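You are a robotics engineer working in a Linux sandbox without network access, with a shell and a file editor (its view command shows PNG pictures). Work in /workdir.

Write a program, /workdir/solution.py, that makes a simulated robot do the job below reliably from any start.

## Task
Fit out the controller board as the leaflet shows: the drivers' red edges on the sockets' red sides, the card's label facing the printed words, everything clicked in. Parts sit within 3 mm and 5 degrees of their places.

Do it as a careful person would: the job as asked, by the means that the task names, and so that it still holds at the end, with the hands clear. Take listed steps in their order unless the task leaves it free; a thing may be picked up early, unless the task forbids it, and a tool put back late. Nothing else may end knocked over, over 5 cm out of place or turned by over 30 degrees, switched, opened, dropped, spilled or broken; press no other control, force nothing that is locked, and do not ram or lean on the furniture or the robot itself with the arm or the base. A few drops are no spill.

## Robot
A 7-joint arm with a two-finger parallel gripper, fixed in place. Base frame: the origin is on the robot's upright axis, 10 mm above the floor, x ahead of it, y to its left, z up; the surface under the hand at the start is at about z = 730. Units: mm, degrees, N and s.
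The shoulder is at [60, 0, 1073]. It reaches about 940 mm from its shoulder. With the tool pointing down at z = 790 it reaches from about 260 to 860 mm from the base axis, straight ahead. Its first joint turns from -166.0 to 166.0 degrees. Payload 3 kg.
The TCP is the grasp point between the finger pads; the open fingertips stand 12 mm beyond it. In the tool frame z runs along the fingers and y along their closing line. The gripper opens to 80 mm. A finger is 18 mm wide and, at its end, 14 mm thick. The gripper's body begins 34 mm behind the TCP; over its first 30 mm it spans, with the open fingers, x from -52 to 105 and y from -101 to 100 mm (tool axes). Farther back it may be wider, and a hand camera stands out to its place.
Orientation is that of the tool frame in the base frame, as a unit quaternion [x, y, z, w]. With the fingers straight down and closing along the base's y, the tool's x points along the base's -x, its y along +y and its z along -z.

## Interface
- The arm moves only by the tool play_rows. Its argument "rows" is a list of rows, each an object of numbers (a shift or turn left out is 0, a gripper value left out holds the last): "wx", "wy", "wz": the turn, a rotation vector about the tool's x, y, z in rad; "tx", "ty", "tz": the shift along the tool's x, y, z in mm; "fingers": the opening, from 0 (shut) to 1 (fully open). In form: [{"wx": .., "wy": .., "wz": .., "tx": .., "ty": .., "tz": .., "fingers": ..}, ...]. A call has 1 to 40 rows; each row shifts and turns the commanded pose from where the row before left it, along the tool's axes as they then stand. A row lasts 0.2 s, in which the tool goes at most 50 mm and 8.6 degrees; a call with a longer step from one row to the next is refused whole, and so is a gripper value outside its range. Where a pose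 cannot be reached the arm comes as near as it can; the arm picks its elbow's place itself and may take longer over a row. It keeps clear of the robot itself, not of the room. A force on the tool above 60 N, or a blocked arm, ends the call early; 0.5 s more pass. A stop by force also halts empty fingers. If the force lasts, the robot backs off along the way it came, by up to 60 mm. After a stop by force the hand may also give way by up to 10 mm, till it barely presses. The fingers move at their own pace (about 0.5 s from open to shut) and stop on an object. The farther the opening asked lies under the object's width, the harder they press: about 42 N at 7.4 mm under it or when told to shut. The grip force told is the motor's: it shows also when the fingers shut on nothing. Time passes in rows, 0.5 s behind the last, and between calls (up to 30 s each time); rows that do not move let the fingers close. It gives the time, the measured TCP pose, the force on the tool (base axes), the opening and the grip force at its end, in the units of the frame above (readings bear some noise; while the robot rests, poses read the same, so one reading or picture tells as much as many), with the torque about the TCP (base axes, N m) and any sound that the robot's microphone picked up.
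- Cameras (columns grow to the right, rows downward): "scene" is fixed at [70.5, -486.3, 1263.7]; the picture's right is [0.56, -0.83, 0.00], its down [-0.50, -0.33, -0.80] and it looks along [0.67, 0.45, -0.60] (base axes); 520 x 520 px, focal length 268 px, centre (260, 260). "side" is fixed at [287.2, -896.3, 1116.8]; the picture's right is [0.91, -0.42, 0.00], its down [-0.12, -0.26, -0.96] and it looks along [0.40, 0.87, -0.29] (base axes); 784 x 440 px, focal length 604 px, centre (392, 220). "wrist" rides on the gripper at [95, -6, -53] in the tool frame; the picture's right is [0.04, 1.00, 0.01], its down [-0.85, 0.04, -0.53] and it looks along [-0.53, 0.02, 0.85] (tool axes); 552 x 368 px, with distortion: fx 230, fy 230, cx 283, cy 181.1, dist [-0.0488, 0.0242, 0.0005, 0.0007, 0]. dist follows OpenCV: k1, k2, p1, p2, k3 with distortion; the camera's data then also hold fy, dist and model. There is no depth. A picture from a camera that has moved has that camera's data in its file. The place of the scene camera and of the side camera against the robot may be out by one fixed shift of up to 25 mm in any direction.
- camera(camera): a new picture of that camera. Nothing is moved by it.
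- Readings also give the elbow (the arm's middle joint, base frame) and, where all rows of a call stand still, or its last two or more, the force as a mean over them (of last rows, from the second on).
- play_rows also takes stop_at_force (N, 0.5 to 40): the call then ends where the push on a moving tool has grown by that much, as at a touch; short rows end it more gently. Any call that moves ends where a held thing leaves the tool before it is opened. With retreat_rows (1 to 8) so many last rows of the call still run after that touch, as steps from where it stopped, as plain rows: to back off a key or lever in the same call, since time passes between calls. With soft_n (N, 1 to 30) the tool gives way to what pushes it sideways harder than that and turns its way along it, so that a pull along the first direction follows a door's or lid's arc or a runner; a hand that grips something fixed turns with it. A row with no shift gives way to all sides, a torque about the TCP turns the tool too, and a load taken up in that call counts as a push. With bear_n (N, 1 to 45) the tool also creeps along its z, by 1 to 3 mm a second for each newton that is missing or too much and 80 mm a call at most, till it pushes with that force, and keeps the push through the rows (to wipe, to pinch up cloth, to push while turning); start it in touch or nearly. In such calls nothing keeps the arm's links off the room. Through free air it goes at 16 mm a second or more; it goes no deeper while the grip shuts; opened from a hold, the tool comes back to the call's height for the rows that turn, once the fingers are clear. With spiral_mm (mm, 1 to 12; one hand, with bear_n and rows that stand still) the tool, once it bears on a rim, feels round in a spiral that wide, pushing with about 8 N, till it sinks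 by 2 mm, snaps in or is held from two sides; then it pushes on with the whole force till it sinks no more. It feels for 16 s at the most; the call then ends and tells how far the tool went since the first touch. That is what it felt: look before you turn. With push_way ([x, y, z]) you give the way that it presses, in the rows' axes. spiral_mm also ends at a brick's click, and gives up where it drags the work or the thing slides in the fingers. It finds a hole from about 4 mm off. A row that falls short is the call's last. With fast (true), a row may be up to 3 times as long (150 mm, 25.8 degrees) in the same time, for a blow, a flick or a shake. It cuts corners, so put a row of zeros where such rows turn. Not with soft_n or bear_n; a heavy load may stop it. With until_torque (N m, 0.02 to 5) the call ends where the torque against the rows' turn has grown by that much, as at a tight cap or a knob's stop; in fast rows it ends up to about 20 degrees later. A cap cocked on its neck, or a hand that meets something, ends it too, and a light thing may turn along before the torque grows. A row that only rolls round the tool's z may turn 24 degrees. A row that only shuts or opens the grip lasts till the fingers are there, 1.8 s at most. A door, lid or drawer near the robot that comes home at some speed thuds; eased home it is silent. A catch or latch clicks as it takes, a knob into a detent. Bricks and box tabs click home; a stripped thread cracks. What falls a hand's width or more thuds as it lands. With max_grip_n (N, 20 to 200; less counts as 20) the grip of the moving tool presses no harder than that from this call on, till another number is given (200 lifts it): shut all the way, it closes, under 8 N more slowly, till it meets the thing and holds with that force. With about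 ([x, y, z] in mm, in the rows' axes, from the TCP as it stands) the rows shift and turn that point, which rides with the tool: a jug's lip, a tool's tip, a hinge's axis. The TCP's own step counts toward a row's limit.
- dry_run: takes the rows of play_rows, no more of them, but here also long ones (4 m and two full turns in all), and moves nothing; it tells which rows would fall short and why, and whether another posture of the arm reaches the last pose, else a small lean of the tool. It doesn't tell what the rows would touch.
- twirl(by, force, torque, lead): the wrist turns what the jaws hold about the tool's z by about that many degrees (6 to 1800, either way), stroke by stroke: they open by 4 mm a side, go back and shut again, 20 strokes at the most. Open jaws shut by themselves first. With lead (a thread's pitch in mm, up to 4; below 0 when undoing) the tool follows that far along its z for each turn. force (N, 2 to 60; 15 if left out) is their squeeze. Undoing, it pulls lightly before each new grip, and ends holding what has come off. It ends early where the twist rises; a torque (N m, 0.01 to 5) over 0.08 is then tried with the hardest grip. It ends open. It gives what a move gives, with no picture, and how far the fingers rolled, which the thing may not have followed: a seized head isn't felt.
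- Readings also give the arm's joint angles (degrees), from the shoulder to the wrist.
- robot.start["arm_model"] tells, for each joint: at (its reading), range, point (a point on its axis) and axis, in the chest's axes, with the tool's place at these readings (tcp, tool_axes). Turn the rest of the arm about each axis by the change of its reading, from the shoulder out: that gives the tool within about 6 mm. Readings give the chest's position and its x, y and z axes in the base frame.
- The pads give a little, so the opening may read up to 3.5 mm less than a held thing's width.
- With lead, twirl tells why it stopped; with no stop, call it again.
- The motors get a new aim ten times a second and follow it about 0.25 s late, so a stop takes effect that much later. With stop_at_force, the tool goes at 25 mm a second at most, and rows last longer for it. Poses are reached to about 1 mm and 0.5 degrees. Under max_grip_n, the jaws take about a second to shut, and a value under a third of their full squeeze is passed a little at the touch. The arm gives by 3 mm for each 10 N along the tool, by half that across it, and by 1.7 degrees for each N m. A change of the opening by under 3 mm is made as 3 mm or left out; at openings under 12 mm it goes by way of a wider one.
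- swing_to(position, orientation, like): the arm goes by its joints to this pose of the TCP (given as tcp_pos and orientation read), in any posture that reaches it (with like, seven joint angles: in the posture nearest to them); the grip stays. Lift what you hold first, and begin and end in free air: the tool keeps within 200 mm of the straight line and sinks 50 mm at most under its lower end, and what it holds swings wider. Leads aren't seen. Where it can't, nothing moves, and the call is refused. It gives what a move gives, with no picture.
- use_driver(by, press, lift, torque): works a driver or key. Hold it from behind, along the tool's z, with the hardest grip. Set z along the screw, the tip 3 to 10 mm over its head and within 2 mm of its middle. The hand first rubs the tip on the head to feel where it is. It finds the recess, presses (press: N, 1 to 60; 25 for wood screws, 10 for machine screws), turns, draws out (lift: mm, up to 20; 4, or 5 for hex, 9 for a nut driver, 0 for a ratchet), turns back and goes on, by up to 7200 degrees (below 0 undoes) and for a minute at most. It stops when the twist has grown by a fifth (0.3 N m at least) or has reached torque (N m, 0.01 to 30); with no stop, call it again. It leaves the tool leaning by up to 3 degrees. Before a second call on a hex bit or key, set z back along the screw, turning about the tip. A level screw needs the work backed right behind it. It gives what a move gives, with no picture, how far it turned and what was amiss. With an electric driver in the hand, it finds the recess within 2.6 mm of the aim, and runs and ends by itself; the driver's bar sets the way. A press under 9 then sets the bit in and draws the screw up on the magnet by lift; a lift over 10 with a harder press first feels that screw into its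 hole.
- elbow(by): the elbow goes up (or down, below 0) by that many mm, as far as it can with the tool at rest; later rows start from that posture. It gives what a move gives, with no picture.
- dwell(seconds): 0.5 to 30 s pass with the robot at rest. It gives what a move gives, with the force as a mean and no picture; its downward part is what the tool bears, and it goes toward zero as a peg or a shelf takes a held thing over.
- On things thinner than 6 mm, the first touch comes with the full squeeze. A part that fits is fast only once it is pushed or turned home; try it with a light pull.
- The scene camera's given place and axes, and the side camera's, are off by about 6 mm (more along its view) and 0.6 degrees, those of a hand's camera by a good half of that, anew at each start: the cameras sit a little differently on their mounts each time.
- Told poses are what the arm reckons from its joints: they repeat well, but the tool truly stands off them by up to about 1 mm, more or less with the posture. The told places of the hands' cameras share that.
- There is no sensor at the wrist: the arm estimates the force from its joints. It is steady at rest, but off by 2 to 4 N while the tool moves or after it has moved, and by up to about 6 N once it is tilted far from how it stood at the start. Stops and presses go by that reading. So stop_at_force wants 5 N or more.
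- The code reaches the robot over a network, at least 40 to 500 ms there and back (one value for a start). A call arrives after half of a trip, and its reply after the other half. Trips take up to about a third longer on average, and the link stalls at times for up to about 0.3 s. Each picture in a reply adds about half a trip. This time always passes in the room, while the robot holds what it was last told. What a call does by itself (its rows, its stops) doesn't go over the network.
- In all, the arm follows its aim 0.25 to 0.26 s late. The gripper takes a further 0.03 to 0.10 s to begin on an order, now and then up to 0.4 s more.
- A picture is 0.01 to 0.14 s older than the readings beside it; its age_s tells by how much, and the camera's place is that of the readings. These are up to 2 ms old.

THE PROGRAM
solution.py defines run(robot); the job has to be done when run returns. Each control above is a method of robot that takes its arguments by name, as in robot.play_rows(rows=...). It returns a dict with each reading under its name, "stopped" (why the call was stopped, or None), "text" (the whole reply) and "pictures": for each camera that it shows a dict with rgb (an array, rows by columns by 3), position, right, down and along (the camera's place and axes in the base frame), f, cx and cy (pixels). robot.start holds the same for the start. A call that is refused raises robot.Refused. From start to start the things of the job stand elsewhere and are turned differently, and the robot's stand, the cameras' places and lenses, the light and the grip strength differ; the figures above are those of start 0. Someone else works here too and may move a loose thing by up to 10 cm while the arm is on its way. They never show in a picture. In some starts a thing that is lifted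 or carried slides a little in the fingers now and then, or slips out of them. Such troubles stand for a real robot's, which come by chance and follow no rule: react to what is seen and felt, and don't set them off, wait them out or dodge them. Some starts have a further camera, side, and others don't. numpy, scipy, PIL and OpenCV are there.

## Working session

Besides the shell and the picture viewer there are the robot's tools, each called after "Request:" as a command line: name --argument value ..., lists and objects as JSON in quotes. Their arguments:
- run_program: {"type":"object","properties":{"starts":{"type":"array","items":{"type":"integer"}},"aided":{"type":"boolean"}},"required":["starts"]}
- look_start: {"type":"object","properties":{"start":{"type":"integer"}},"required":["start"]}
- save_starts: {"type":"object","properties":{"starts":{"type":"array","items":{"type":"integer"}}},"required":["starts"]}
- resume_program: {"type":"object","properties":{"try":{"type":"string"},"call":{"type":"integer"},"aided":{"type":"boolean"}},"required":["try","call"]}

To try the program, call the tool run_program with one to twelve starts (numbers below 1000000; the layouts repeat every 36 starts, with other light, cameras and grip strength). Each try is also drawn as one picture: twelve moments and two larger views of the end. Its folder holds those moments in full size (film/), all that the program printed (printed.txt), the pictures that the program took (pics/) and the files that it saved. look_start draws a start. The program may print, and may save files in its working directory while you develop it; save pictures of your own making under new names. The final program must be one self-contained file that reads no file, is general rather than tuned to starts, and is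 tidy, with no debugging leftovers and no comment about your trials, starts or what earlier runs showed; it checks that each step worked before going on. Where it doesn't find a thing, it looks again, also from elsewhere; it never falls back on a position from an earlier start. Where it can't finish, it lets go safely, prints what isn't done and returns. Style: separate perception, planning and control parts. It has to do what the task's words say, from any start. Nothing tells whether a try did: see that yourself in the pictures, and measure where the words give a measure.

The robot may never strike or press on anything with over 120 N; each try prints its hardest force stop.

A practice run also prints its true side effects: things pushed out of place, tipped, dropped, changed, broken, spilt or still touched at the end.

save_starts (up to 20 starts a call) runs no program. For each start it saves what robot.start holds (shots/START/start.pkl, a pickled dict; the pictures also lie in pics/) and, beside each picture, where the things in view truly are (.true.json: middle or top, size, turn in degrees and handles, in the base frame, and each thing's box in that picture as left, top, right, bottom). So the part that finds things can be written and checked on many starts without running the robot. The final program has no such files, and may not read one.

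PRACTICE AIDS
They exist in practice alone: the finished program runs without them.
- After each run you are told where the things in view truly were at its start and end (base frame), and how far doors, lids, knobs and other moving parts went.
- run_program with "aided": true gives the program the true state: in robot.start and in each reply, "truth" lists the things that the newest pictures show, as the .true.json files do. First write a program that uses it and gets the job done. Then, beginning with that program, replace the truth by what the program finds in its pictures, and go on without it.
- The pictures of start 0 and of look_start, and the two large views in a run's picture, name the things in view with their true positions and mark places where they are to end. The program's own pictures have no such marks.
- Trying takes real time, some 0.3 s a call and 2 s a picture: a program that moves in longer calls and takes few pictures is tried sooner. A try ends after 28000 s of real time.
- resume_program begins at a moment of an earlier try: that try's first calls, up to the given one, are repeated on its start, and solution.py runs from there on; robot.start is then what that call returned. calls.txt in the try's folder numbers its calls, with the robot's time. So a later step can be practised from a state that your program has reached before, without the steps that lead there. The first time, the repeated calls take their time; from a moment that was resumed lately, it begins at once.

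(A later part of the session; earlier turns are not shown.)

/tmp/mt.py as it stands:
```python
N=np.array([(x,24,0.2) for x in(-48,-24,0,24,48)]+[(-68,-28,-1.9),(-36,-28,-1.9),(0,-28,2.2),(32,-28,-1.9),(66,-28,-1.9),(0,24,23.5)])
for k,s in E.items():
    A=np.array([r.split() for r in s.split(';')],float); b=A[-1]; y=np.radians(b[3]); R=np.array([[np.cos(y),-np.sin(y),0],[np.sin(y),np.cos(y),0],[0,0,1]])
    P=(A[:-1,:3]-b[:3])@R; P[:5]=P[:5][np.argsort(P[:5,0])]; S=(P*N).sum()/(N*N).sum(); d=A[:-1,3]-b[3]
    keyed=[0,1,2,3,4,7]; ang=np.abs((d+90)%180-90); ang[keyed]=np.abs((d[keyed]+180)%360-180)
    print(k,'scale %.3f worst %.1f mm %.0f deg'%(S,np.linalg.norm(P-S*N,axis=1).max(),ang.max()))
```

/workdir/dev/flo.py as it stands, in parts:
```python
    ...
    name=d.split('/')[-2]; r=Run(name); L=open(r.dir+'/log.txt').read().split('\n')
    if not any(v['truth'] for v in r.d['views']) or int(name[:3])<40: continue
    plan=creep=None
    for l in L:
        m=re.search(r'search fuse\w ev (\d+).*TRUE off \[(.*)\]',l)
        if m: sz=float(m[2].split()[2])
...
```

Request:
run_program --starts '[7158,7194,5659,5167,2081,2453]' --aided true

```text
start 7158: the program ran to its end; ended at 1813 s after 1149 calls; force stops 0; side effects: none; picture: runs/059_start7158/film.png
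truly, at the start (base frame, mm): stepper driver middle [524.0, 417.0, 753.0], turned -121.0 degrees; stepper driver middle [472.0, 359.0, 756.0], turned -136.0 degrees; stepper driver middle [615.0, 504.0, 744.0], turned -4.0 degrees; stepper driver middle [795.0, 283.0, 753.0], turned -34.0 degrees; stepper driver middle [612.0, 341.0, 753.0], turned -71.0 degrees; red fuse middle [898.0, 114.0, 748.0], turned 132.0 degrees; yellow fuse middle [590.0, 317.0, 748.0], turned -29.0 degrees; memory card middle [805.0, 20.0, 762.0], turned 148.0 degrees; two-way terminal plug middle [782.0, 252.0, 752.0], turned -63.0 degrees; four-way terminal plug middle [873.0, 59.0, 752.0], turned 78.0 degrees; fan bracket middle [607.0, 419.0, 763.0], turned 134.0 degrees
truly, at the end (base frame, mm): stepper driver middle [718.0, 227.0, 769.0], turned -46.0 degrees; stepper driver middle [686.0, 261.0, 769.0], turned -46.0 degrees; stepper driver middle [734.0, 211.0, 769.0], turned -46.0 degrees; stepper driver middle [702.0, 244.0, 769.0], turned -46.0 degrees; stepper driver middle [670.0, 277.0, 769.0], turned -46.0 degrees; red fuse middle [620.0, 256.0, 767.0], turned 134.0 degrees; yellow fuse middle [642.0, 234.0, 767.0], turned 134.0 degrees; memory card middle [666.0, 209.0, 771.0], turned -46.0 degrees; two-way terminal plug middle [687.0, 187.0, 767.0], turned -46.0 degrees; four-way terminal plug middle [710.0, 163.0, 767.0], turned -46.0 degrees; fan bracket middle [702.0, 244.0, 791.0], turned 134.0 degrees; controller board middle [685.0, 228.0, 769.0], turned -46.0 degrees; controller kit board middle [702.0, 243.0, 747.0], turned -46.0 degrees; controller leaflet middle [1004.0, 295.0, 870.0], turned -51.0 degrees
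driver 2: fingers met something on way down | red fuse: fingers did not close on part as planned | All parts are clicked in. [misses {'fuse': 1} sim 1813s real 1761s cpu 115s calls 1149 pics 152 rss 253]

start 7194: the program ran to its end; ended at 1513 s after 956 calls; force stops 0; side effects: none; picture: runs/059_start7194/film.png
truly, at the start (base frame, mm): stepper driver middle [524.0, 417.0, 753.0], turned -121.0 degrees; stepper driver middle [473.0, 360.0, 756.0], turned -136.0 degrees; stepper driver middle [613.0, 510.0, 744.0], turned 2.0 degrees; stepper driver middle [795.0, 283.0, 753.0], turned -34.0 degrees; stepper driver middle [612.0, 341.0, 753.0], turned -71.0 degrees; red fuse middle [898.0, 114.0, 748.0], turned 132.0 degrees; yellow fuse middle [590.0, 316.0, 748.0], turned -29.0 degrees; memory card middle [805.0, 20.0, 762.0], turned 148.0 degrees; two-way terminal plug middle [782.0, 252.0, 752.0], turned -63.0 degrees; four-way terminal plug middle [873.0, 59.0, 752.0], turned 78.0 degrees; fan bracket middle [607.0, 419.0, 763.0], turned 134.0 degrees; yellow towel middle [397.0, 636.0, 762.0], its own corners [[350.0, 729.0, 746.0], [333.0, 601.0, 738.0], [462.0, 530.0, 740.0], [400.0, 704.0, 753.0]], 20% lying open
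truly, at the end (base frame, mm): stepper driver middle [714.0, 223.0, 769.0], turned -46.0 degrees; stepper driver middle [682.0, 256.0, 769.0], turned -46.0 degrees; stepper driver middle [730.0, 206.0, 769.0], turned -46.0 degrees; stepper driver middle [698.0, 240.0, 769.0], turned -46.0 degrees; stepper driver middle [666.0, 273.0, 769.0], turned -46.0 degrees; red fuse middle [617.0, 252.0, 767.0], turned 134.0 degrees; yellow fuse middle [638.0, 230.0, 767.0], turned 134.0 degrees; memory card middle [662.0, 205.0, 771.0], turned -46.0 degrees; two-way terminal plug middle [683.0, 183.0, 767.0], turned -46.0 degrees; four-way terminal plug middle [706.0, 159.0, 767.0], turned -46.0 degrees; fan bracket middle [698.0, 240.0, 791.0], turned 134.0 degrees; controller board middle [682.0, 224.0, 769.0], turned -46.0 degrees; controller kit board middle [699.0, 240.0, 747.0], turned -46.0 degrees; controller leaflet middle [1004.0, 295.0, 870.0], turned -51.0 degrees
driver 2: fingers did not close on part as planned | All parts are clicked in. [misses {} sim 1513s real 1407s cpu 107s calls 956 pics 144 rss 247]

start 5659: the program ran to its end; ended at 1542 s after 963 calls; force stops 0; side effects: none; picture: runs/059_start5659/film.png
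truly, at the start (base frame, mm): stepper driver middle [367.0, 574.0, 747.0], turned -105.0 degrees; stepper driver middle [548.0, 670.0, 744.0], turned 128.0 degrees; stepper driver middle [390.0, 496.0, 750.0], turned 31.0 degrees; stepper driver middle [465.0, 532.0, 750.0], turned -86.0 degrees; stepper driver middle [508.0, 490.0, 750.0], turned 174.0 degrees; red fuse middle [683.0, 184.0, 745.0], turned 127.0 degrees; yellow fuse middle [782.0, 193.0, 745.0], turned 126.0 degrees; memory card middle [719.0, 182.0, 758.0], turned 132.0 degrees; two-way terminal plug middle [691.0, 417.0, 749.0], turned 106.0 degrees; four-way terminal plug middle [735.0, 219.0, 749.0], turned 121.0 degrees; fan bracket middle [506.0, 569.0, 759.0], turned 136.0 degrees; controller board middle [587.0, 378.0, 765.0], turned -44.0 degrees; controller kit board middle [603.0, 394.0, 743.0], turned -44.0 degrees
truly, at the end (base frame, mm): stepper driver middle [623.0, 380.0, 766.0], turned -44.0 degrees; stepper driver middle [640.0, 364.0, 766.0], turned -44.0 degrees; stepper driver middle [591.0, 412.0, 766.0], turned -44.0 degrees; stepper driver middle [607.0, 396.0, 766.0], turned -44.0 degrees; stepper driver middle [574.0, 428.0, 766.0], turned -44.0 degrees; red fuse middle [526.0, 406.0, 764.0], turned 136.0 degrees; yellow fuse middle [548.0, 385.0, 764.0], turned -44.0 degrees; memory card middle [572.0, 361.0, 767.0], turned -44.0 degrees; two-way terminal plug middle [594.0, 339.0, 764.0], turned 136.0 degrees; four-way terminal plug middle [618.0, 317.0, 764.0], turned 136.0 degrees; fan bracket middle [607.0, 396.0, 788.0], turned -44.0 degrees; controller board middle [591.0, 380.0, 765.0], turned -44.0 degrees; controller kit board middle [606.0, 396.0,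 743.0], turned -44.0 degrees; controller leaflet middle [885.0, 507.0, 867.0], turned -48.0 degrees
All parts are clicked in. [misses {} sim 1542s real 1508s cpu 98s calls 963 pics 137 rss 246]

start 5167: the program ran to its end; ended at 1547 s after 922 calls; force stops 0; side effects: none; picture: runs/059_start5167/film.png
truly, at the start (base frame, mm): stepper driver middle [599.0, 21.0, 760.0], turned 97.0 degrees; stepper driver middle [550.0, 26.0, 760.0], turned -146.0 degrees; stepper driver middle [579.0, 157.0, 756.0], turned 179.0 degrees; stepper driver middle [768.0, -11.0, 751.0], turned -178.0 degrees; stepper driver middle [625.0, -15.0, 760.0], turned 146.0 degrees; red fuse middle [584.0, -321.0, 755.0], turned -124.0 degrees; yellow fuse middle [534.0, -57.0, 747.0], turned 23.0 degrees; memory card middle [624.0, -382.0, 768.0], turned 86.0 degrees; two-way terminal plug middle [766.0, -278.0, 759.0], turned 4.0 degrees; four-way terminal plug middle [749.0, -379.0, 759.0], turned -14.0 degrees; fan bracket middle [705.0, 47.0, 769.0], turned 59.0 degrees; controller board middle [636.0, -147.0, 776.0], turned -87.0 degrees; controller kit board middle [659.0, -146.0, 754.0], turned -87.0 degrees; yellow towel middle [687.0, 350.0, 770.0], its own corners [[712.0, 451.0, 753.0], [615.0, 366.0, 746.0], [667.0, 227.0, 747.0], [733.0, 400.0, 760.0]], 20% lying open
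truly, at the end (base frame, mm): stepper driver middle [661.0, -146.0, 776.0], turned -88.0 degrees; stepper driver middle [660.0, -123.0, 776.0], turned -87.0 degrees; stepper driver middle [663.0, -191.0, 776.0], turned -87.0 degrees; stepper driver middle [662.0, -168.0, 776.0], turned -87.0 degrees; stepper driver middle [659.0, -100.0, 776.0], turned -87.0 degrees; red fuse middle [608.0, -84.0, 774.0], turned 93.0 degrees; yellow fuse middle [610.0, -114.0, 774.0], turned -87.0 degrees; memory card middle [612.0, -148.0, 778.0], turned -87.0 degrees; two-way terminal plug middle [613.0, -178.0, 774.0], turned -87.0 degrees; four-way terminal plug middle [615.0, -211.0, 774.0], turned -87.0 degrees; fan bracket middle [661.0, -146.0, 798.0], turned 93.0 degrees; controller board middle [638.0, -147.0, 776.0], turned -87.0 degrees; controller kit board middle [660.0, -146.0, 754.0], turned -87.0 degrees; controller leaflet middle [951.0, -219.0, 877.0], turned -86.0 degrees
All parts are clicked in. [misses {} sim 1547s real 1419s cpu 98s calls 922 pics 135 rss 240]

start 2081: the program ran to its end; ended at 2025 s after 1341 calls; force stops 0; side effects: none; picture: runs/059_start2081/film.png
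truly, at the start (base frame, mm): stepper driver middle [494.0, -215.0, 750.0], turned -28.0 degrees; stepper driver middle [530.0, -166.0, 750.0], turned 80.0 degrees; stepper driver middle [519.0, -73.0, 750.0], turned -8.0 degrees; stepper driver middle [728.0, -200.0, 745.0], turned -76.0 degrees; stepper driver middle [647.0, -447.0, 750.0], turned -56.0 degrees; red fuse middle [548.0, -214.0, 745.0], turned 62.0 degrees; yellow fuse middle [533.0, -481.0, 745.0], turned 23.0 degrees; memory card middle [512.0, -573.0, 759.0], turned 90.0 degrees; two-way terminal plug middle [570.0, -464.0, 749.0], turned -176.0 degrees; four-way terminal plug middle [637.0, -601.0, 749.0], turned -51.0 degrees; fan bracket middle [649.0, -132.0, 760.0], turned 71.0 degrees; controller board middle [551.0, -337.0, 766.0], turned -94.0 degrees; controller kit board middle [575.0, -339.0, 743.0], turned -94.0 degrees; yellow towel middle [666.0, 150.0, 759.0], its own corners [[703.0, 247.0, 742.0], [597.0, 175.0, 735.0], [631.0, 31.0, 737.0], [718.0, 194.0, 749.0]], 20% lying open
truly, at the end (base frame, mm): stepper driver middle [579.0, -292.0, 766.0], turned -94.0 degrees; stepper driver middle [577.0, -315.0, 766.0], turned -95.0 degrees; stepper driver middle [574.0, -362.0, 766.0], turned -94.0 degrees; stepper driver middle [572.0, -386.0, 766.0], turned -95.0 degrees; stepper driver middle [575.0, -339.0, 766.0], turned -94.0 degrees; red fuse middle [529.0, -269.0, 764.0], turned 86.0 degrees; yellow fuse middle [527.0, -300.0, 764.0], turned 86.0 degrees; memory card middle [524.0, -335.0, 768.0], turned -94.0 degrees; two-way terminal plug middle [522.0, -366.0, 764.0], turned -94.0 degrees; four-way terminal plug middle [520.0, -400.0, 764.0], turned -94.0 degrees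; fan bracket middle [575.0, -339.0, 789.0], turned 86.0 degrees; controller board middle [552.0, -337.0, 766.0], turned -94.0 degrees; controller kit board middle [576.0, -339.0, 743.0], turned -94.0 degrees; controller leaflet middle [791.0, -530.0, 867.0], turned -94.0 degrees
driver 3: part slipped out | driver 4: part slipped out | driver 5: part slipped out | card: part slipped out | two-way plug: part slipped out | four-way plug: fingers met something on way down | four-way plug: part slipped out | All parts are clicked in. [misses {} sim 2025s real 1800s cpu 157s calls 1341 pics 202 rss 259]

start 2453: the program ran to its end; ended at 2052 s after 1353 calls; force stops 1, the hardest at 60 N; side effects: none; picture: runs/059_start2453/film.png
truly, at the start (base frame, mm): stepper driver middle [593.0, -64.0, 740.0], turned 125.0 degrees; stepper driver middle [459.0, -279.0, 744.0], turned -163.0 degrees; stepper driver middle [560.0, -170.0, 748.0], turned 163.0 degrees; stepper driver middle [707.0, -333.0, 740.0], turned -55.0 degrees; stepper driver middle [652.0, -388.0, 748.0], turned 52.0 degrees; red fuse middle [459.0, -606.0, 736.0], turned 119.0 degrees; yellow fuse middle [457.0, -233.0, 736.0], turned -94.0 degrees; memory card middle [531.0, -580.0, 757.0], turned 81.0 degrees; two-way terminal plug middle [714.0, -486.0, 744.0], turned 120.0 degrees; four-way terminal plug middle [491.0, -526.0, 748.0], turned 98.0 degrees; fan bracket middle [640.0, -158.0, 758.0], turned 112.0 degrees; controller board middle [566.0, -356.0, 764.0], turned -92.0 degrees; controller kit board middle [588.0, -357.0, 742.0], turned -92.0 degrees
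truly, at the end (base frame, mm): stepper driver middle [588.0, -402.0, 764.0], turned -92.0 degrees; stepper driver middle [591.0, -313.0, 764.0], turned -93.0 degrees; stepper driver middle [590.0, -357.0, 764.0], turned -93.0 degrees; stepper driver middle [589.0, -380.0, 764.0], turned -92.0 degrees; stepper driver middle [590.0, -335.0, 764.0], turned -92.0 degrees; red fuse middle [544.0, -293.0, 762.0], turned 88.0 degrees; yellow fuse middle [543.0, -322.0, 762.0], turned 88.0 degrees; memory card middle [541.0, -355.0, 766.0], turned -92.0 degrees; two-way terminal plug middle [540.0, -385.0, 762.0], turned 88.0 degrees; four-way terminal plug middle [539.0, -416.0, 762.0], turned -93.0 degrees; fan bracket middle [590.0, -357.0, 785.0], turned -92.0 degrees; controller board middle [567.0, -356.0, 764.0], turned -92.0 degrees; controller kit board middle [589.0, -358.0, 742.0], turned -92.0 degrees; controller leaflet middle [851.0, -412.0, 866.0], turned -90.0 degrees
driver 1: part slipped out | driver 2: part slipped out | driver 2: part slipped out | yellow fuse: part slipped out | yellow fuse: part slipped out | yellow fuse: part did not go into its holder | card: part slipped out | search | fan: part slipped out | All parts are clicked in. [misses {'fuse': 1} sim 2052s real 1886s cpu 136s calls 1353 pics 192 rss 269]
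```

```bash
cd /workdir && cat src/*.py > solution.py && cp solution.py dev/final_v6.py.txt; for s in 7158 2453; do echo == $s; awk '/FIT the red/{f=1} /FIT the card/{f=0} f' runs/059_start$s/log.txt | grep -E "plan |creep|hold|PRINT|FIT" | sed -E 's/^\[[0-9]+ [0-9]+s\] +//; s/ xy .*tilt/ t/; s/ F \[.*//; s/ ev [0-9]+//; s/ yaw.*//; s/ v \[[^]]*\]//; s/\[0. 0. 0.\] //; s/TRUE off //' | tr '\n' ';' | cut -c1-1500; echo; done; cd dev; sed -i 's/int(name\[:3\])<40/int(name[:3])<59/' flo.py; ./py flo.py 2>&1 | grep -v Warn
```

```text
== 7158
FIT the red fuse;plan fuser shift tilt -42;creep 2.7 t -42;PRINT the red fuse: the fingers did not close on the part as planned; trying again.;plan fuser lay tilt -33;plan fuser lay tilt -33;creep 3.1 t -33;hold fuser  [-0.1  1.8  3.6] tilt 88 ;creep 0.1 t -33;plan fuser stand tilt -48;creep 0.3 t -48;hold fuser  [ 1.6  0.  -1. ] tilt 40 ;creep 2.5 t 40;creep 2.7 t 40;creep 2.1 t 40;plan fuser lay tilt -0;plan fuser lay tilt -0;creep 2.5 t -0;hold fuser  [1.2 0.9 1.5] tilt 88 ;creep 0.1 t -0;plan fuser stand tilt -48;creep 0.6 t -48;hold fuser  [ 1.9 -0.4  2. ] tilt 40 ;creep 4.1 t 40;creep 4.8 t 40;creep 0.2 t 40;plan fuser seat tilt -0;creep 0.6 t -0;hold fuser  [0.5 1.8 1.7] tilt 0 ;FIT the yellow fuse;plan fusey lay tilt -0;creep 1.5 t -0;hold fusey  [0.3 0.8 0.1] tilt 89 ;creep 0.5 t 0;plan fusey stand tilt -48;creep 0.6 t -48;hold fusey  [ 1.5 -0.4  0.4] tilt 39 ;creep 5.2 t 39;creep 4.5 t 39;creep 3.4 t 39;creep 5.5 t 39;creep 4.6 t 39;creep 4.5 t 39;creep 0.2 t 39;plan fusey seat tilt -0;creep 0.7 t -0;hold fusey  [0.5 1.8 1.5] tilt 1 ;

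== 2453
FIT the red fuse;plan fuser shift tilt -0;creep 2.6 t -0;hold fuser  [-1.2  0.1  1.5] tilt 88 ;creep 0.3 t 0;plan fuser lay tilt -0;plan fuser lay tilt -0;creep 2.7 t -0;hold fuser  [ 0.1 -0.3  0.9] tilt 88 ;creep 0.8 t -0;plan fuser stand tilt -48;creep 2.6 t -48;hold fuser  [-0.6 -0.3  0.7] tilt 40 ;creep 0.4 t 40;plan fuser seat tilt 0;creep -0.1 t 0;hold fuser  [ 0.3 -0.6  1. ] tilt 1 ;FIT the yellow fuse;plan fusey lay tilt -0;creep 2.6 t -0;hold fusey  [-0.7 -0.5  0.3] tilt 88 ;creep 0.7 t -0;plan fusey stand tilt -48;creep 3.0 t -48;hold fusey  [-0.  -0.2  1. ] tilt 39 ;PRINT the yellow fuse: the part slipped out; trying again.;plan fusey lay tilt -0;plan fusey lay tilt -0;creep 2.8 t -0;PRINT the yellow fuse: the part slipped out; trying again.;plan fusey lay tilt -0;plan fusey lay tilt -0;creep 2.6 t -0;hold fusey  [-0.4 -0.2  1.6] tilt 88 ;creep 0.9 t 0;plan fusey stand tilt -48;creep 2.6 t -48;hold fusey  [-0.  -0.   0.8] tilt 40 ;creep 2.5 t 40;creep 2.5 t 40;creep 2.4 t 40;creep 2.6 t 40;creep 5.7 t 40;creep 8.6 t 40;creep 8.3 t 40;creep 8.1 t 40;creep 8.2 t 40;creep 7.1 t 40;creep 2.4 t 40;PRINT the yellow fuse: the part did not go into its holder; trying again.;hold fusey  [-0.6  0.   4. ] tilt 0 ;creep -0.3 t -48;plan fusey stand tilt -48;creep 3.7 t -48;hold fusey  [-0.  -0.7  1.4] tilt 40 ;creep -0.4 t 40;plan fusey seat tilt 0;creep 0.2 t 0;hold fusey  [-0.4 -0.7  0.2] tilt 0 ;

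15
tilt<0 creep -3 0.5 n 1 hold err -0.68 +- 0.00 sight z 1.1 kit z 2.1
tilt<0 creep 0.5 1 n 2 hold err 1.05 +- 0.50 sight z 1.9 kit z 2.1
tilt<0 creep 2 2.5 n 1 hold err 0.63 +- 0.00 sight z 0.5 kit z 0.8
tilt<0 creep 2.5 3 n 9 hold err 0.06 +- 0.66 sight z 0.0 kit z 0.3
tilt<0 creep 3 6 n 2 hold err 0.75 +- 0.13 sight z 0.6 kit z 0.8
0592081 2 c 2.8 e -1.1 kz -1.2 | 0592453 4 c 3.0 e 0.7 kz 0.8 | 0595167 2 c 2.7 e 0.2 kz 0.5 | 0595659 2 c 2.4 e 0.5 kz 0.8 | 0597158 3 c 0.5 e 0.5 kz 2.1 | 0597194 2 c 2.7 e 0.3 kz 1.0 | 
```

Request:
run_program --starts '[8022,8063,8104,8145,8186,8227,8268,8309,8350,8391,8432,8473]'

```text
start 8022: the program ran to its end; ended at 1474 s after 964 calls; force stops 0; side effects: none; picture: runs/060_start8022/film.png
truly, at the start (base frame, mm): stepper driver middle [524.0, 417.0, 753.0], turned -121.0 degrees; stepper driver middle [472.0, 358.0, 756.0], turned -137.0 degrees; stepper driver middle [610.0, 497.0, 749.0], turned 20.0 degrees; stepper driver middle [797.0, 282.0, 753.0], turned -33.0 degrees; stepper driver middle [613.0, 341.0, 753.0], turned -71.0 degrees; red fuse middle [898.0, 113.0, 748.0], turned 132.0 degrees; yellow fuse middle [590.0, 316.0, 748.0], turned -29.0 degrees; memory card middle [805.0, 19.0, 762.0], turned 148.0 degrees; two-way terminal plug middle [782.0, 251.0, 752.0], turned -63.0 degrees; four-way terminal plug middle [873.0, 59.0, 752.0], turned 78.0 degrees; fan bracket middle [607.0, 419.0, 763.0], turned 134.0 degrees; yellow towel middle [397.0, 635.0, 762.0], its own corners [[351.0, 729.0, 746.0], [333.0, 601.0, 738.0], [462.0, 530.0, 740.0], [400.0, 704.0, 753.0]], 20% lying open
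truly, at the end (base frame, mm): stepper driver middle [716.0, 224.0, 769.0], turned -47.0 degrees; stepper driver middle [684.0, 257.0, 769.0], turned -47.0 degrees; stepper driver middle [732.0, 207.0, 769.0], turned -46.0 degrees; stepper driver middle [700.0, 240.0, 769.0], turned -47.0 degrees; stepper driver middle [668.0, 274.0, 769.0], turned -46.0 degrees; red fuse middle [618.0, 253.0, 767.0], turned 134.0 degrees; yellow fuse middle [640.0, 231.0, 767.0], turned 134.0 degrees; memory card middle [663.0, 206.0, 771.0], turned -46.0 degrees; two-way terminal plug middle [685.0, 183.0, 767.0], turned -46.0 degrees; four-way terminal plug middle [707.0, 160.0, 767.0], turned -46.0 degrees; fan bracket middle [700.0, 240.0, 791.0], turned 134.0 degrees; controller board middle [683.0, 224.0, 769.0], turned -46.0 degrees; controller kit board middle [699.0, 240.0, 747.0], turned -46.0 degrees; controller leaflet middle [1004.0, 294.0, 870.0], turned -51.0 degrees
All parts are clicked in.

start 8063: the program ran to its end; ended at 1372 s after 919 calls; force stops 0; side effects: none; picture: runs/060_start8063/film.png
truly, at the start (base frame, mm): stepper driver middle [560.0, -130.0, 758.0], turned -106.0 degrees; stepper driver middle [509.0, -69.0, 758.0], turned -6.0 degrees; stepper driver middle [620.0, -21.0, 758.0], turned -37.0 degrees; stepper driver middle [711.0, -140.0, 754.0], turned -166.0 degrees; stepper driver middle [530.0, -439.0, 758.0], turned -152.0 degrees; red fuse middle [636.0, -514.0, 754.0], turned 92.0 degrees; yellow fuse middle [529.0, -508.0, 754.0], turned 168.0 degrees; memory card middle [496.0, -525.0, 767.0], turned 89.0 degrees; two-way terminal plug middle [709.0, -190.0, 750.0], turned 44.0 degrees; four-way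 terminal plug middle [586.0, -515.0, 758.0], turned 35.0 degrees; fan bracket middle [650.0, -104.0, 768.0], turned -96.0 degrees
truly, at the end (base frame, mm): stepper driver middle [581.0, -262.0, 774.0], turned -96.0 degrees; stepper driver middle [578.0, -284.0, 774.0], turned -96.0 degrees; stepper driver middle [574.0, -329.0, 774.0], turned -96.0 degrees; stepper driver middle [576.0, -306.0, 774.0], turned -96.0 degrees; stepper driver middle [583.0, -240.0, 774.0], turned -97.0 degrees; red fuse middle [537.0, -217.0, 772.0], turned 84.0 degrees; yellow fuse middle [534.0, -246.0, 772.0], turned 84.0 degrees; memory card middle [530.0, -279.0, 775.0], turned -97.0 degrees; two-way terminal plug middle [527.0, -309.0, 772.0], turned -96.0 degrees; four-way terminal plug middle [524.0, -340.0, 772.0], turned -96.0 degrees; fan bracket middle [578.0, -284.0, 795.0], turned -96.0 degrees; controller board middle [556.0, -282.0, 774.0], turned -96.0 degrees; controller kit board middle [578.0, -284.0, 752.0], turned -96.0 degrees; controller leaflet middle [826.0, -400.0, 876.0], turned -100.0 degrees
All parts are clicked in.

start 8104: the program ran to its end; ended at 1749 s after 1085 calls; force stops 0; side effects: none; picture: runs/060_start8104/film.png
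truly, at the start (base frame, mm): stepper driver middle [365.0, 499.0, 758.0], turned -1.0 degrees; stepper driver middle [338.0, 697.0, 754.0], turned 178.0 degrees; stepper driver middle [371.0, 406.0, 750.0], turned -98.0 degrees; stepper driver middle [444.0, 517.0, 758.0], turned -25.0 degrees; stepper driver middle [615.0, 501.0, 758.0], turned -78.0 degrees; red fuse middle [663.0, 278.0, 754.0], turned -22.0 degrees; yellow fuse middle [563.0, 270.0, 754.0], turned 99.0 degrees; memory card middle [646.0, 214.0, 767.0], turned 131.0 degrees; two-way terminal plug middle [714.0, 286.0, 758.0], turned -165.0 degrees; four-way terminal plug middle [742.0, 350.0, 758.0], turned 64.0 degrees; fan bracket middle [447.0, 625.0, 768.0], turned -47.0 degrees; controller board middle [520.0, 431.0, 774.0], turned -47.0 degrees; controller kit board middle [536.0, 446.0, 752.0], turned -47.0 degrees
truly, at the end (base frame, mm): stepper driver middle [522.0, 464.0, 774.0], turned -47.0 degrees; stepper driver middle [570.0, 414.0, 774.0], turned -47.0 degrees; stepper driver middle [507.0, 481.0, 774.0], turned -47.0 degrees; stepper driver middle [538.0, 447.0, 774.0], turned -47.0 degrees; stepper driver middle [554.0, 431.0, 774.0], turned -47.0 degrees; red fuse middle [457.0, 461.0, 772.0], turned 133.0 degrees; yellow fuse middle [478.0, 438.0, 772.0], turned 133.0 degrees; memory card middle [502.0, 413.0, 776.0], turned -47.0 degrees; two-way terminal plug middle [523.0, 391.0, 772.0], turned -47.0 degrees; four-way terminal plug middle [545.0, 367.0, 772.0], turned -47.0 degrees; fan bracket middle [538.0, 447.0, 796.0], turned 133.0 degrees; controller board middle [521.0, 432.0, 774.0], turned -47.0 degrees; controller kit board middle [538.0, 447.0, 752.0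], turned -47.0 degrees; controller leaflet middle [814.0, 532.0, 875.0], turned -56.0 degrees
driver 5: the part slipped out; trying again.
the four-way plug: the part slipped out; trying again.
the fan: the part slipped out; trying again.
the fan: the part slipped out; trying again.
All parts are clicked in.

start 8145: the program ran to its end; ended at 1644 s after 1013 calls; force stops 0; side effects: none; picture: runs/060_start8145/film.png
truly, at the start (base frame, mm): stepper driver middle [534.0, 563.0, 761.0], turned -36.0 degrees; stepper driver middle [591.0, 560.0, 761.0], turned 93.0 degrees; stepper driver middle [506.0, 500.0, 761.0], turned 174.0 degrees; stepper driver middle [720.0, 493.0, 754.0], turned -29.0 degrees; stepper driver middle [604.0, 444.0, 761.0], turned -92.0 degrees; red fuse middle [506.0, 71.0, 754.0], turned -108.0 degrees; yellow fuse middle [482.0, 323.0, 747.0], turned 160.0 degrees; memory card middle [542.0, 9.0, 769.0], turned 85.0 degrees; two-way terminal plug middle [682.0, 117.0, 760.0], turned -43.0 degrees; four-way terminal plug middle [681.0, 66.0, 760.0], turned -146.0 degrees; fan bracket middle [648.0, 479.0, 770.0], turned 95.0 degrees; controller board middle [584.0, 278.0, 777.0], turned -85.0 degrees; controller kit board middle [607.0, 280.0, 754.0], turned -85.0 degrees
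truly, at the end (base frame, mm): stepper driver middle [606.0, 280.0, 777.0], turned -86.0 degrees; stepper driver middle [608.0, 257.0, 777.0], turned -85.0 degrees; stepper driver middle [602.0, 327.0, 777.0], turned -85.0 degrees; stepper driver middle [610.0, 234.0, 777.0], turned -85.0 degrees; stepper driver middle [604.0, 304.0, 777.0], turned -85.0 degrees; red fuse middle [550.0, 342.0, 775.0], turned -85.0 degrees; yellow fuse middle [553.0, 310.0, 775.0], turned -85.0 degrees; memory card middle [556.0, 276.0, 779.0], turned -85.0 degrees; two-way terminal plug middle [558.0, 245.0, 775.0], turned -85.0 degrees; four-way terminal plug middle [561.0, 212.0, 775.0], turned 95.0 degrees; fan bracket middle [606.0, 280.0, 800.0], turned 95.0 degrees; controller board middle [583.0, 278.0, 777.0], turned -85.0 degrees; controller kit board middle [607.0, 280.0, 754.0], turned -85.0 degrees; controller leaflet middle [849.0, 177.0, 878.0], turned -84.0 degrees
All parts are clicked in.

start 8186: the program ran to its end; ended at 1302 s after 913 calls; force stops 1, the hardest at 60 N; side effects: none; picture: runs/060_start8186/film.png
truly, at the start (base frame, mm): stepper driver middle [686.0, 385.0, 755.0], turned -105.0 degrees; stepper driver middle [554.0, 302.0, 751.0], turned -134.0 degrees; stepper driver middle [569.0, 245.0, 754.0], turned -178.0 degrees; stepper driver middle [653.0, 217.0, 759.0], turned -149.0 degrees; stepper driver middle [774.0, 119.0, 759.0], turned -172.0 degrees; red fuse middle [769.0, -144.0, 755.0], turned -90.0 degrees; yellow fuse middle [569.0, 176.0, 746.0], turned 82.0 degrees; memory card middle [609.0, -161.0, 767.0], turned 106.0 degrees; two-way terminal plug middle [649.0, 262.0, 759.0], turned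 124.0 degrees; four-way terminal plug middle [583.0, -84.0, 759.0], turned 152.0 degrees; fan bracket middle [738.0, 282.0, 768.0], turned -90.0 degrees; controller board middle [660.0, 97.0, 774.0], turned -90.0 degrees; controller kit board middle [683.0, 97.0, 753.0], turned -90.0 degrees
truly, at the end (base frame, mm): stepper driver middle [684.0, 54.0, 774.0], turned -90.0 degrees; stepper driver middle [684.0, 98.0, 774.0], turned -90.0 degrees; stepper driver middle [684.0, 142.0, 774.0], turned -90.0 degrees; stepper driver middle [684.0, 120.0, 774.0], turned -90.0 degrees; stepper driver middle [684.0, 76.0, 774.0], turned -90.0 degrees; red fuse middle [636.0, 161.0, 772.0], turned -90.0 degrees; yellow fuse middle [636.0, 131.0, 772.0], turned -90.0 degrees; memory card middle [636.0, 98.0, 776.0], turned -90.0 degrees; two-way terminal plug middle [636.0, 69.0, 772.0], turned -90.0 degrees; four-way terminal plug middle [636.0, 37.0, 772.0], turned 90.0 degrees; fan bracket middle [684.0, 98.0, 796.0], turned -90.0 degrees; controller board middle [662.0, 98.0, 774.0], turned -90.0 degrees; controller kit board middle [685.0, 97.0, 753.0], turned -90.0 degrees; controller leaflet middle [971.0, 13.0, 877.0], turned -95.0 degrees
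All parts are clicked in.

start 8227: the program ran to its end; ended at 1395 s after 974 calls; force stops 0; side effects: none; picture: runs/060_start8227/film.png
truly, at the start (base frame, mm): stepper driver middle [599.0, 21.0, 760.0], turned 94.0 degrees; stepper driver middle [550.0, 26.0, 760.0], turned -146.0 degrees; stepper driver middle [580.0, 157.0, 756.0], turned 179.0 degrees; stepper driver middle [765.0, -10.0, 754.0], turned 3.0 degrees; stepper driver middle [625.0, -15.0, 760.0], turned 146.0 degrees; red fuse middle [585.0, -321.0, 755.0], turned -123.0 degrees; yellow fuse middle [540.0, -53.0, 753.0], turned 101.0 degrees; memory card middle [624.0, -382.0, 768.0], turned 86.0 degrees; two-way terminal plug middle [766.0, -278.0, 759.0], turned 4.0 degrees; four-way terminal plug middle [749.0, -379.0, 759.0], turned -14.0 degrees; fan bracket middle [705.0, 47.0, 769.0], turned 59.0 degrees; controller board middle [636.0, -147.0, 776.0], turned -87.0 degrees; controller kit board middle [659.0, -146.0, 754.0], turned -87.0 degrees
truly, at the end (base frame, mm): stepper driver middle [661.0, -146.0, 776.0], turned -87.0 degrees; stepper driver middle [659.0, -124.0, 776.0], turned -87.0 degrees; stepper driver middle [663.0, -192.0, 776.0], turned -87.0 degrees; stepper driver middle [662.0, -169.0, 776.0], turned -86.0 degrees; stepper driver middle [658.0, -101.0, 776.0], turned -86.0 degrees; red fuse middle [608.0, -85.0, 774.0], turned -87.0 degrees; yellow fuse middle [610.0, -115.0, 774.0], turned 93.0 degrees; memory card middle [612.0, -149.0, 778.0], turned -87.0 degrees; two-way terminal plug middle [613.0, -180.0, 774.0], turned -87.0 degrees; four-way terminal plug middle [615.0, -212.0, 774.0], turned -87.0 degrees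; fan bracket middle [661.0, -146.0, 798.0], turned 93.0 degrees; controller board middle [638.0, -148.0, 776.0], turned -87.0 degrees; controller kit board middle [661.0, -146.0, 754.0], turned -87.0 degrees; controller leaflet middle [951.0, -219.0, 877.0], turned -86.0 degrees
All parts are clicked in.

start 8268: the program ran to its end; ended at 1344 s after 937 calls; force stops 0; side effects: none; picture: runs/060_start8268/film.png
truly, at the start (base frame, mm): stepper driver middle [422.0, 557.0, 757.0], turned -178.0 degrees; stepper driver middle [384.0, 577.0, 753.0], turned 151.0 degrees; stepper driver middle [440.0, 479.0, 757.0], turned -103.0 degrees; stepper driver middle [739.0, 368.0, 757.0], turned 62.0 degrees; stepper driver middle [560.0, 582.0, 753.0], turned 71.0 degrees; red fuse middle [483.0, 328.0, 743.0], turned -141.0 degrees; yellow fuse middle [664.0, 208.0, 752.0], turned -4.0 degrees; memory card middle [763.0, 130.0, 766.0], turned 141.0 degrees; two-way terminal plug middle [664.0, 422.0, 757.0], turned -124.0 degrees; four-way terminal plug middle [743.0, 212.0, 757.0], turned 158.0 degrees; fan bracket middle [513.0, 547.0, 767.0], turned 138.0 degrees; controller board middle [606.0, 352.0, 774.0], turned -42.0 degrees; controller kit board middle [622.0, 370.0, 751.0], turned -42.0 degrees
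truly, at the end (base frame, mm): stepper driver middle [624.0, 371.0, 774.0], turned -42.0 degrees; stepper driver middle [642.0, 355.0, 774.0], turned -42.0 degrees; stepper driver middle [589.0, 403.0, 774.0], turned -42.0 degrees; stepper driver middle [607.0, 387.0, 774.0], turned -42.0 degrees; stepper driver middle [660.0, 339.0, 774.0], turned -42.0 degrees; red fuse middle [539.0, 377.0, 772.0], turned 138.0 degrees; yellow fuse middle [563.0, 356.0, 772.0], turned 138.0 degrees; memory card middle [590.0, 332.0, 776.0], turned -42.0 degrees; two-way terminal plug middle [614.0, 311.0, 772.0], turned 138.0 degrees; four-way terminal plug middle [639.0, 288.0, 772.0], turned -42.0 degrees; fan bracket middle [624.0, 371.0, 797.0], turned -42.0 degrees; controller board middle [608.0, 353.0, 774.0], turned -42.0 degrees; controller kit board middle [624.0, 371.0, 751.0], turned -42.0 degrees; controller leaflet middle [910.0, 493.0, 874.0], turned -37.0 degrees
driver 5: the fingers did not close on the part as planned; trying again.
All parts are clicked in.

start 8309: the program ran to its end; ended at 1788 s after 1153 calls; force stops 0; side effects: none; picture: runs/060_start8309/film.png
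truly, at the start (base frame, mm): stepper driver middle [492.0, -214.0, 750.0], turned -28.0 degrees; stepper driver middle [530.0, -164.0, 750.0], turned 80.0 degrees; stepper driver middle [520.0, -73.0, 750.0], turned -8.0 degrees; stepper driver middle [728.0, -201.0, 745.0], turned -76.0 degrees; stepper driver middle [648.0, -448.0, 750.0], turned -56.0 degrees; red fuse middle [548.0, -214.0, 745.0], turned 62.0 degrees; yellow fuse middle [533.0, -481.0, 745.0], turned 23.0 degrees; memory card middle [512.0, -573.0, 759.0], turned 90.0 degrees; two-way terminal plug middle [570.0, -464.0, 749.0], turned -176.0 degrees; four-way terminal plug middle [637.0, -601.0, 749.0], turned -51.0 degrees; fan bracket middle [649.0, -132.0, 760.0], turned 71.0 degrees
truly, at the end (base frame, mm): stepper driver middle [579.0, -291.0, 766.0], turned -94.0 degrees; stepper driver middle [577.0, -314.0, 766.0], turned -94.0 degrees; stepper driver middle [574.0, -361.0, 766.0], turned -94.0 degrees; stepper driver middle [572.0, -385.0, 766.0], turned -94.0 degrees; stepper driver middle [575.0, -338.0, 766.0], turned -94.0 degrees; red fuse middle [529.0, -268.0, 764.0], turned 86.0 degrees; yellow fuse middle [527.0, -299.0, 764.0], turned 86.0 degrees; memory card middle [524.0, -334.0, 768.0], turned -94.0 degrees; two-way terminal plug middle [522.0, -365.0, 764.0], turned 86.0 degrees; four-way terminal plug middle [520.0, -399.0, 764.0], turned -94.0 degrees; fan bracket middle [575.0, -338.0, 789.0], turned 86.0 degrees; controller board middle [552.0, -336.0, 766.0], turned -94.0 degrees; controller kit board middle [575.0, -338.0, 743.0], turned -94.0 degrees; controller leaflet middle [791.0, -530.0, 867.0], turned -94.0 degrees
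driver 1: the part slipped out; trying again.
driver 1: the part slipped out; trying again.
the card: the held thing left the tool; the commanded pose is now the measured one; trying again.
the card: the part slipped out; trying again.
the four-way plug: the part slipped out; trying again.
All parts are clicked in.

start 8350: the program ran to its end; ended at 1386 s after 1005 calls; force stops 0; side effects: none; picture: runs/060_start8350/film.png
truly, at the start (base frame, mm): stepper driver middle [610.0, 95.0, 758.0], turned 88.0 degrees; stepper driver middle [477.0, 17.0, 756.0], turned 171.0 degrees; stepper driver middle [594.0, 24.0, 762.0], turned 56.0 degrees; stepper driver middle [704.0, -147.0, 756.0], turned -5.0 degrees; stepper driver middle [703.0, -337.0, 758.0], turned -34.0 degrees; red fuse middle [589.0, -498.0, 757.0], turned -145.0 degrees; yellow fuse middle [476.0, -177.0, 755.0], turned 63.0 degrees; memory card middle [490.0, -471.0, 770.0], turned 73.0 degrees; two-way terminal plug middle [605.0, -99.0, 761.0], turned 119.0 degrees; four-way terminal plug middle [641.0, -540.0, 753.0], turned -1.0 degrees; fan bracket middle [662.0, -57.0, 771.0], turned -99.0 degrees; yellow towel middle [666.0, 262.0, 772.0], its own corners [[701.0, 361.0, 755.0], [597.0, 286.0, 748.0], [634.0, 143.0, 750.0], [718.0, 307.0, 762.0]], 20% lying open
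truly, at the end (base frame, mm): stepper driver middle [587.0, -274.0, 777.0], turned -93.0 degrees; stepper driver middle [591.0, -207.0, 777.0], turned -93.0 degrees; stepper driver middle [588.0, -251.0, 777.0], turned -93.0 degrees; stepper driver middle [590.0, -229.0, 777.0], turned -93.0 degrees; stepper driver middle [592.0, -185.0, 777.0], turned -93.0 degrees; red fuse middle [544.0, -164.0, 775.0], turned 87.0 degrees; yellow fuse middle [543.0, -194.0, 775.0], turned 87.0 degrees; memory card middle [541.0, -227.0, 779.0], turned -93.0 degrees; two-way terminal plug middle [540.0, -257.0, 775.0], turned -93.0 degrees; four-way terminal plug middle [538.0, -288.0, 775.0], turned -93.0 degrees; fan bracket middle [590.0, -229.0, 799.0], turned -93.0 degrees; controller board middle [567.0, -228.0, 777.0], turned -93.0 degrees; controller kit board middle [589.0, -229.0, 756.0], turned -93.0 degrees; controller leaflet middle [841.0, -302.0, 880.0], turned -91.0 degrees
All parts are clicked in.

start 8391: the program ran to its end; ended at 1591 s after 991 calls; force stops 2, the hardest at 75 N; side effects: none; picture: runs/060_start8391/film.png
truly, at the start (base frame, mm): stepper driver middle [641.0, -28.0, 758.0], turned -62.0 degrees; stepper driver middle [557.0, -127.0, 758.0], turned -40.0 degrees; stepper driver middle [642.0, 49.0, 754.0], turned 86.0 degrees; stepper driver middle [764.0, -36.0, 754.0], turned 45.0 degrees; stepper driver middle [786.0, -73.0, 754.0], turned -105.0 degrees; red fuse middle [554.0, -468.0, 746.0], turned -153.0 degrees; yellow fuse middle [533.0, -189.0, 746.0], turned -99.0 degrees; memory card middle [625.0, -511.0, 767.0], turned 85.0 degrees; two-way terminal plug middle [788.0, -129.0, 749.0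], turned 142.0 degrees; four-way terminal plug middle [581.0, -394.0, 758.0], turned -79.0 degrees; fan bracket middle [701.0, -77.0, 768.0], turned 87.0 degrees; controller board middle [631.0, -261.0, 774.0], turned -85.0 degrees; controller kit board middle [654.0, -259.0, 752.0], turned -85.0 degrees
truly, at the end (base frame, mm): stepper driver middle [655.0, -239.0, 774.0], turned -85.0 degrees; stepper driver middle [653.0, -217.0, 774.0], turned -85.0 degrees; stepper driver middle [657.0, -261.0, 774.0], turned -85.0 degrees; stepper driver middle [661.0, -306.0, 774.0], turned -85.0 degrees; stepper driver middle [659.0, -284.0, 774.0], turned -85.0 degrees; red fuse middle [603.0, -202.0, 772.0], turned 95.0 degrees; yellow fuse middle [606.0, -232.0, 772.0], turned 95.0 degrees; memory card middle [609.0, -266.0, 776.0], turned -85.0 degrees; two-way terminal plug middle [611.0, -295.0, 772.0], turned -85.0 degrees; four-way terminal plug middle [614.0, -327.0, 772.0], turned 95.0 degrees; fan bracket middle [657.0, -261.0, 796.0], turned -85.0 degrees; controller board middle [635.0, -263.0, 774.0], turned -85.0 degrees; controller kit board middle [657.0, -261.0, 752.0], turned -85.0 degrees; controller leaflet middle [950.0, -379.0, 876.0], turned -90.0 degrees
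All parts are clicked in.

start 8432: the program ran to its end; ended at 1476 s after 899 calls; force stops 0; side effects: none; picture: runs/060_start8432/film.png
truly, at the start (base frame, mm): stepper driver middle [459.0, -89.0, 750.0], turned 147.0 degrees; stepper driver middle [510.0, -9.0, 755.0], turned -172.0 degrees; stepper driver middle [607.0, 46.0, 755.0], turned -158.0 degrees; stepper driver middle [752.0, -81.0, 750.0], turned 86.0 degrees; stepper driver middle [712.0, -151.0, 748.0], turned -15.0 degrees; red fuse middle [628.0, -460.0, 750.0], turned -103.0 degrees; yellow fuse middle [512.0, -465.0, 750.0], turned 84.0 degrees; memory card middle [483.0, -489.0, 763.0], turned 80.0 degrees; two-way terminal plug middle [642.0, -285.0, 754.0], turned 121.0 degrees; four-way terminal plug middle [450.0, -359.0, 748.0], turned -103.0 degrees; fan bracket middle [654.0, -47.0, 764.0], turned -95.0 degrees; controller board middle [556.0, -230.0, 770.0], turned -95.0 degrees; controller kit board middle [579.0, -232.0, 748.0], turned -95.0 degrees
truly, at the end (base frame, mm): stepper driver middle [585.0, -187.0, 770.0], turned -95.0 degrees; stepper driver middle [583.0, -210.0, 770.0], turned -96.0 degrees; stepper driver middle [576.0, -278.0, 770.0], turned -96.0 degrees; stepper driver middle [578.0, -256.0, 770.0], turned -95.0 degrees; stepper driver middle [581.0, -233.0, 770.0], turned -95.0 degrees; red fuse middle [537.0, -164.0, 768.0], turned 85.0 degrees; yellow fuse middle [534.0, -194.0, 768.0], turned 85.0 degrees; memory card middle [531.0, -228.0, 772.0], turned -95.0 degrees; two-way terminal plug middle [528.0, -259.0, 768.0], turned -95.0 degrees; four-way terminal plug middle [525.0, -291.0, 768.0], turned 84.0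 degrees; fan bracket middle [581.0, -233.0, 793.0], turned 85.0 degrees; controller board middle [558.0, -231.0, 770.0], turned -95.0 degrees; controller kit board middle [580.0, -233.0, 748.0], turned -95.0 degrees; controller leaflet middle [823.0, -421.0, 872.0], turned -89.0 degrees
All parts are clicked in.

start 8473: the program ran to its end; ended at 1444 s after 1036 calls; force stops 0; side effects: none; picture: runs/060_start8473/film.png
truly, at the start (base frame, mm): stepper driver middle [548.0, 63.0, 757.0], turned 7.0 degrees; stepper driver middle [536.0, 171.0, 749.0], turned -12.0 degrees; stepper driver middle [519.0, 8.0, 757.0], turned -173.0 degrees; stepper driver middle [694.0, -36.0, 754.0], turned 153.0 degrees; stepper driver middle [684.0, -176.0, 754.0], turned 83.0 degrees; red fuse middle [731.0, -368.0, 749.0], turned 169.0 degrees; yellow fuse middle [552.0, -291.0, 749.0], turned 166.0 degrees; memory card middle [572.0, -396.0, 762.0], turned 86.0 degrees; two-way terminal plug middle [638.0, -313.0, 754.0], turned 159.0 degrees; four-way terminal plug middle [707.0, -416.0, 749.0], turned -6.0 degrees; fan bracket middle [650.0, 75.0, 763.0], turned -83.0 degrees
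truly, at the end (base frame, mm): stepper driver middle [619.0, -144.0, 769.0], turned -83.0 degrees; stepper driver middle [622.0, -166.0, 769.0], turned -83.0 degrees; stepper driver middle [614.0, -98.0, 769.0], turned -83.0 degrees; stepper driver middle [616.0, -121.0, 769.0], turned -83.0 degrees; stepper driver middle [611.0, -76.0, 769.0], turned -83.0 degrees; red fuse middle [560.0, -63.0, 767.0], turned 97.0 degrees; yellow fuse middle [563.0, -93.0, 767.0], turned 97.0 degrees; memory card middle [567.0, -127.0, 771.0], turned -83.0 degrees; two-way terminal plug middle [571.0, -157.0, 767.0], turned -82.0 degrees; four-way terminal plug middle [575.0, -189.0, 767.0], turned -83.0 degrees; fan bracket middle [616.0, -121.0, 792.0], turned -83.0 degrees; controller board middle [594.0, -124.0, 769.0], turned -83.0 degrees; controller kit board middle [617.0, -120.0, 747.0], turned -83.0 degrees; controller leaflet middle [905.0, -212.0, 871.0], turned -74.0 degrees
All parts are clicked in.
```

```bash
cd /workdir && cat > /tmp/m60.py <<'E'
import numpy as np
E={
8022:"716 224 769 -47;684 257 769 -47;732 207 769 -46;700 240 769 -47;668 274 769 -46;618 253 767 134;640 231 767 134;663 206 771 -46;685 183 767 -46;707 160 767 -46;700 240 791 134;683 224 769 -46",
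8063:"581 -262 774 -96;578 -284 774 -96;574 -329 774 -96;576 -306 774 -96;583 -240 774 -97;537 -217 772 84;534 -246 772 84;530 -279 775 -97;527 -309 772 -96;524 -340 772 -96;578 -284 795 -96;556 -282 774 -96",
8104:"522 464 774 -47;570 414 774 -47;507 481 774 -47;538 447 774 -47;554 431 774 -47;457 461 772 133;478 438 772 133;502 413 776 -47;523 391 772 -47;545 367 772 -47;538 447 796 133;521 432 774 -47",
8145:"606 280 777 -86;608 257 777 -85;602 327 777 -85;610 234 777 -85;604 304 777 -85;550 342 775 -85;553 310 775 -85;556 276 779 -85;558 245 775 -85;561 212 775 95;606 280 800 95;583 278 777 -85",
8186:"684 54 774 -90;684 98 774 -90;684 142 774 -90;684 120 774 -90;684 76 774 -90;636 161 772 -90;636 131 772 -90;636 98 776 -90;636 69 772 -90;636 37 772 90;684 98 796 -90;662 98 774 -90",
8227:"661 -146 776 -87;659 -124 776 -87;663 -192 776 -87;662 -169 776 -86;658 -101 776 -86;608 -85 774 -87;610 -115 774 93;612 -149 778 -87;613 -180 774 -87;615 -212 774 -87;661 -146 798 93;638 -148 776 -87",
8268:"624 371 774 -42;642 355 774 -42;589 403 774 -42;607 387 774 -42;660 339 774 -42;539 377 772 138;563 356 772 138;590 332 776 -42;614 311 772 138;639 288 772 -42;624 371 797 -42;608 353 774 -42",
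8309:"579 -291 766 -94;577 -314 766 -94;574 -361 766 -94;572 -385 766 -94;575 -338 766 -94;529 -268 764 86;527 -299 764 86;524 -334 768 -94;522 -365 764 86;520 -399 764 -94;575 -338 789 86;552 -336 766 -94",
8350:"587 -274 777 -93;591 -207 777 -93;588 -251 777 -93;590 -229 777 -93;592 -185 777 -93;544 -164 775 87;543 -194 775 87;541 -227 779 -93;540 -257 775 -93;538 -288 775 -93;590 -229 799 -93;567 -228 777 -93",
8391:"655 -239 774 -85;653 -217 774 -85;657 -261 774 -85;661 -306 774 -85;659 -284 774 -85;603 -202 772 95;606 -232 772 95;609 -266 776 -85;611 -295 772 -85;614 -327 772 95;657 -261 796 -85;635 -263 774 -85",
8432:"585 -187 770 -95;583 -210 770 -96;576 -278 770 -96;578 -256 770 -95;581 -233 770 -95;537 -164 768 85;534 -194 768 85;531 -228 772 -95;528 -259 768 -95;525 -291 768 84;581 -233 793 85;558 -231 770 -95",
8473:"619 -144 769 -83;622 -166 769 -83;614 -98 769 -83;616 -121 769 -83;611 -76 769 -83;560 -63 767 97;563 -93 767 97;567 -127 771 -83;571 -157 767 -82;575 -189 767 -83;616 -121 792 -83;594 -124 769 -83",
}
exec(open('/tmp/mt.py').read())
E
python3 /tmp/m60.py; cmp solution.py dev/final_v6.py.txt && echo v6
```

```text
8022 scale 0.964 worst 1.0 mm 1 deg
8063 scale 0.926 worst 1.1 mm 1 deg
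8104 scale 0.959 worst 1.0 mm 0 deg
8145 scale 0.972 worst 0.8 mm 1 deg
8186 scale 0.922 worst 0.6 mm 0 deg
8227 scale 0.948 worst 0.9 mm 1 deg
8268 scale 0.998 worst 1.0 mm 0 deg
8309 scale 0.981 worst 0.6 mm 0 deg
8350 scale 0.929 worst 0.9 mm 0 deg
8391 scale 0.934 worst 0.8 mm 0 deg
8432 scale 0.957 worst 1.2 mm 1 deg
8473 scale 0.949 worst 1.0 mm 1 deg
v6
```

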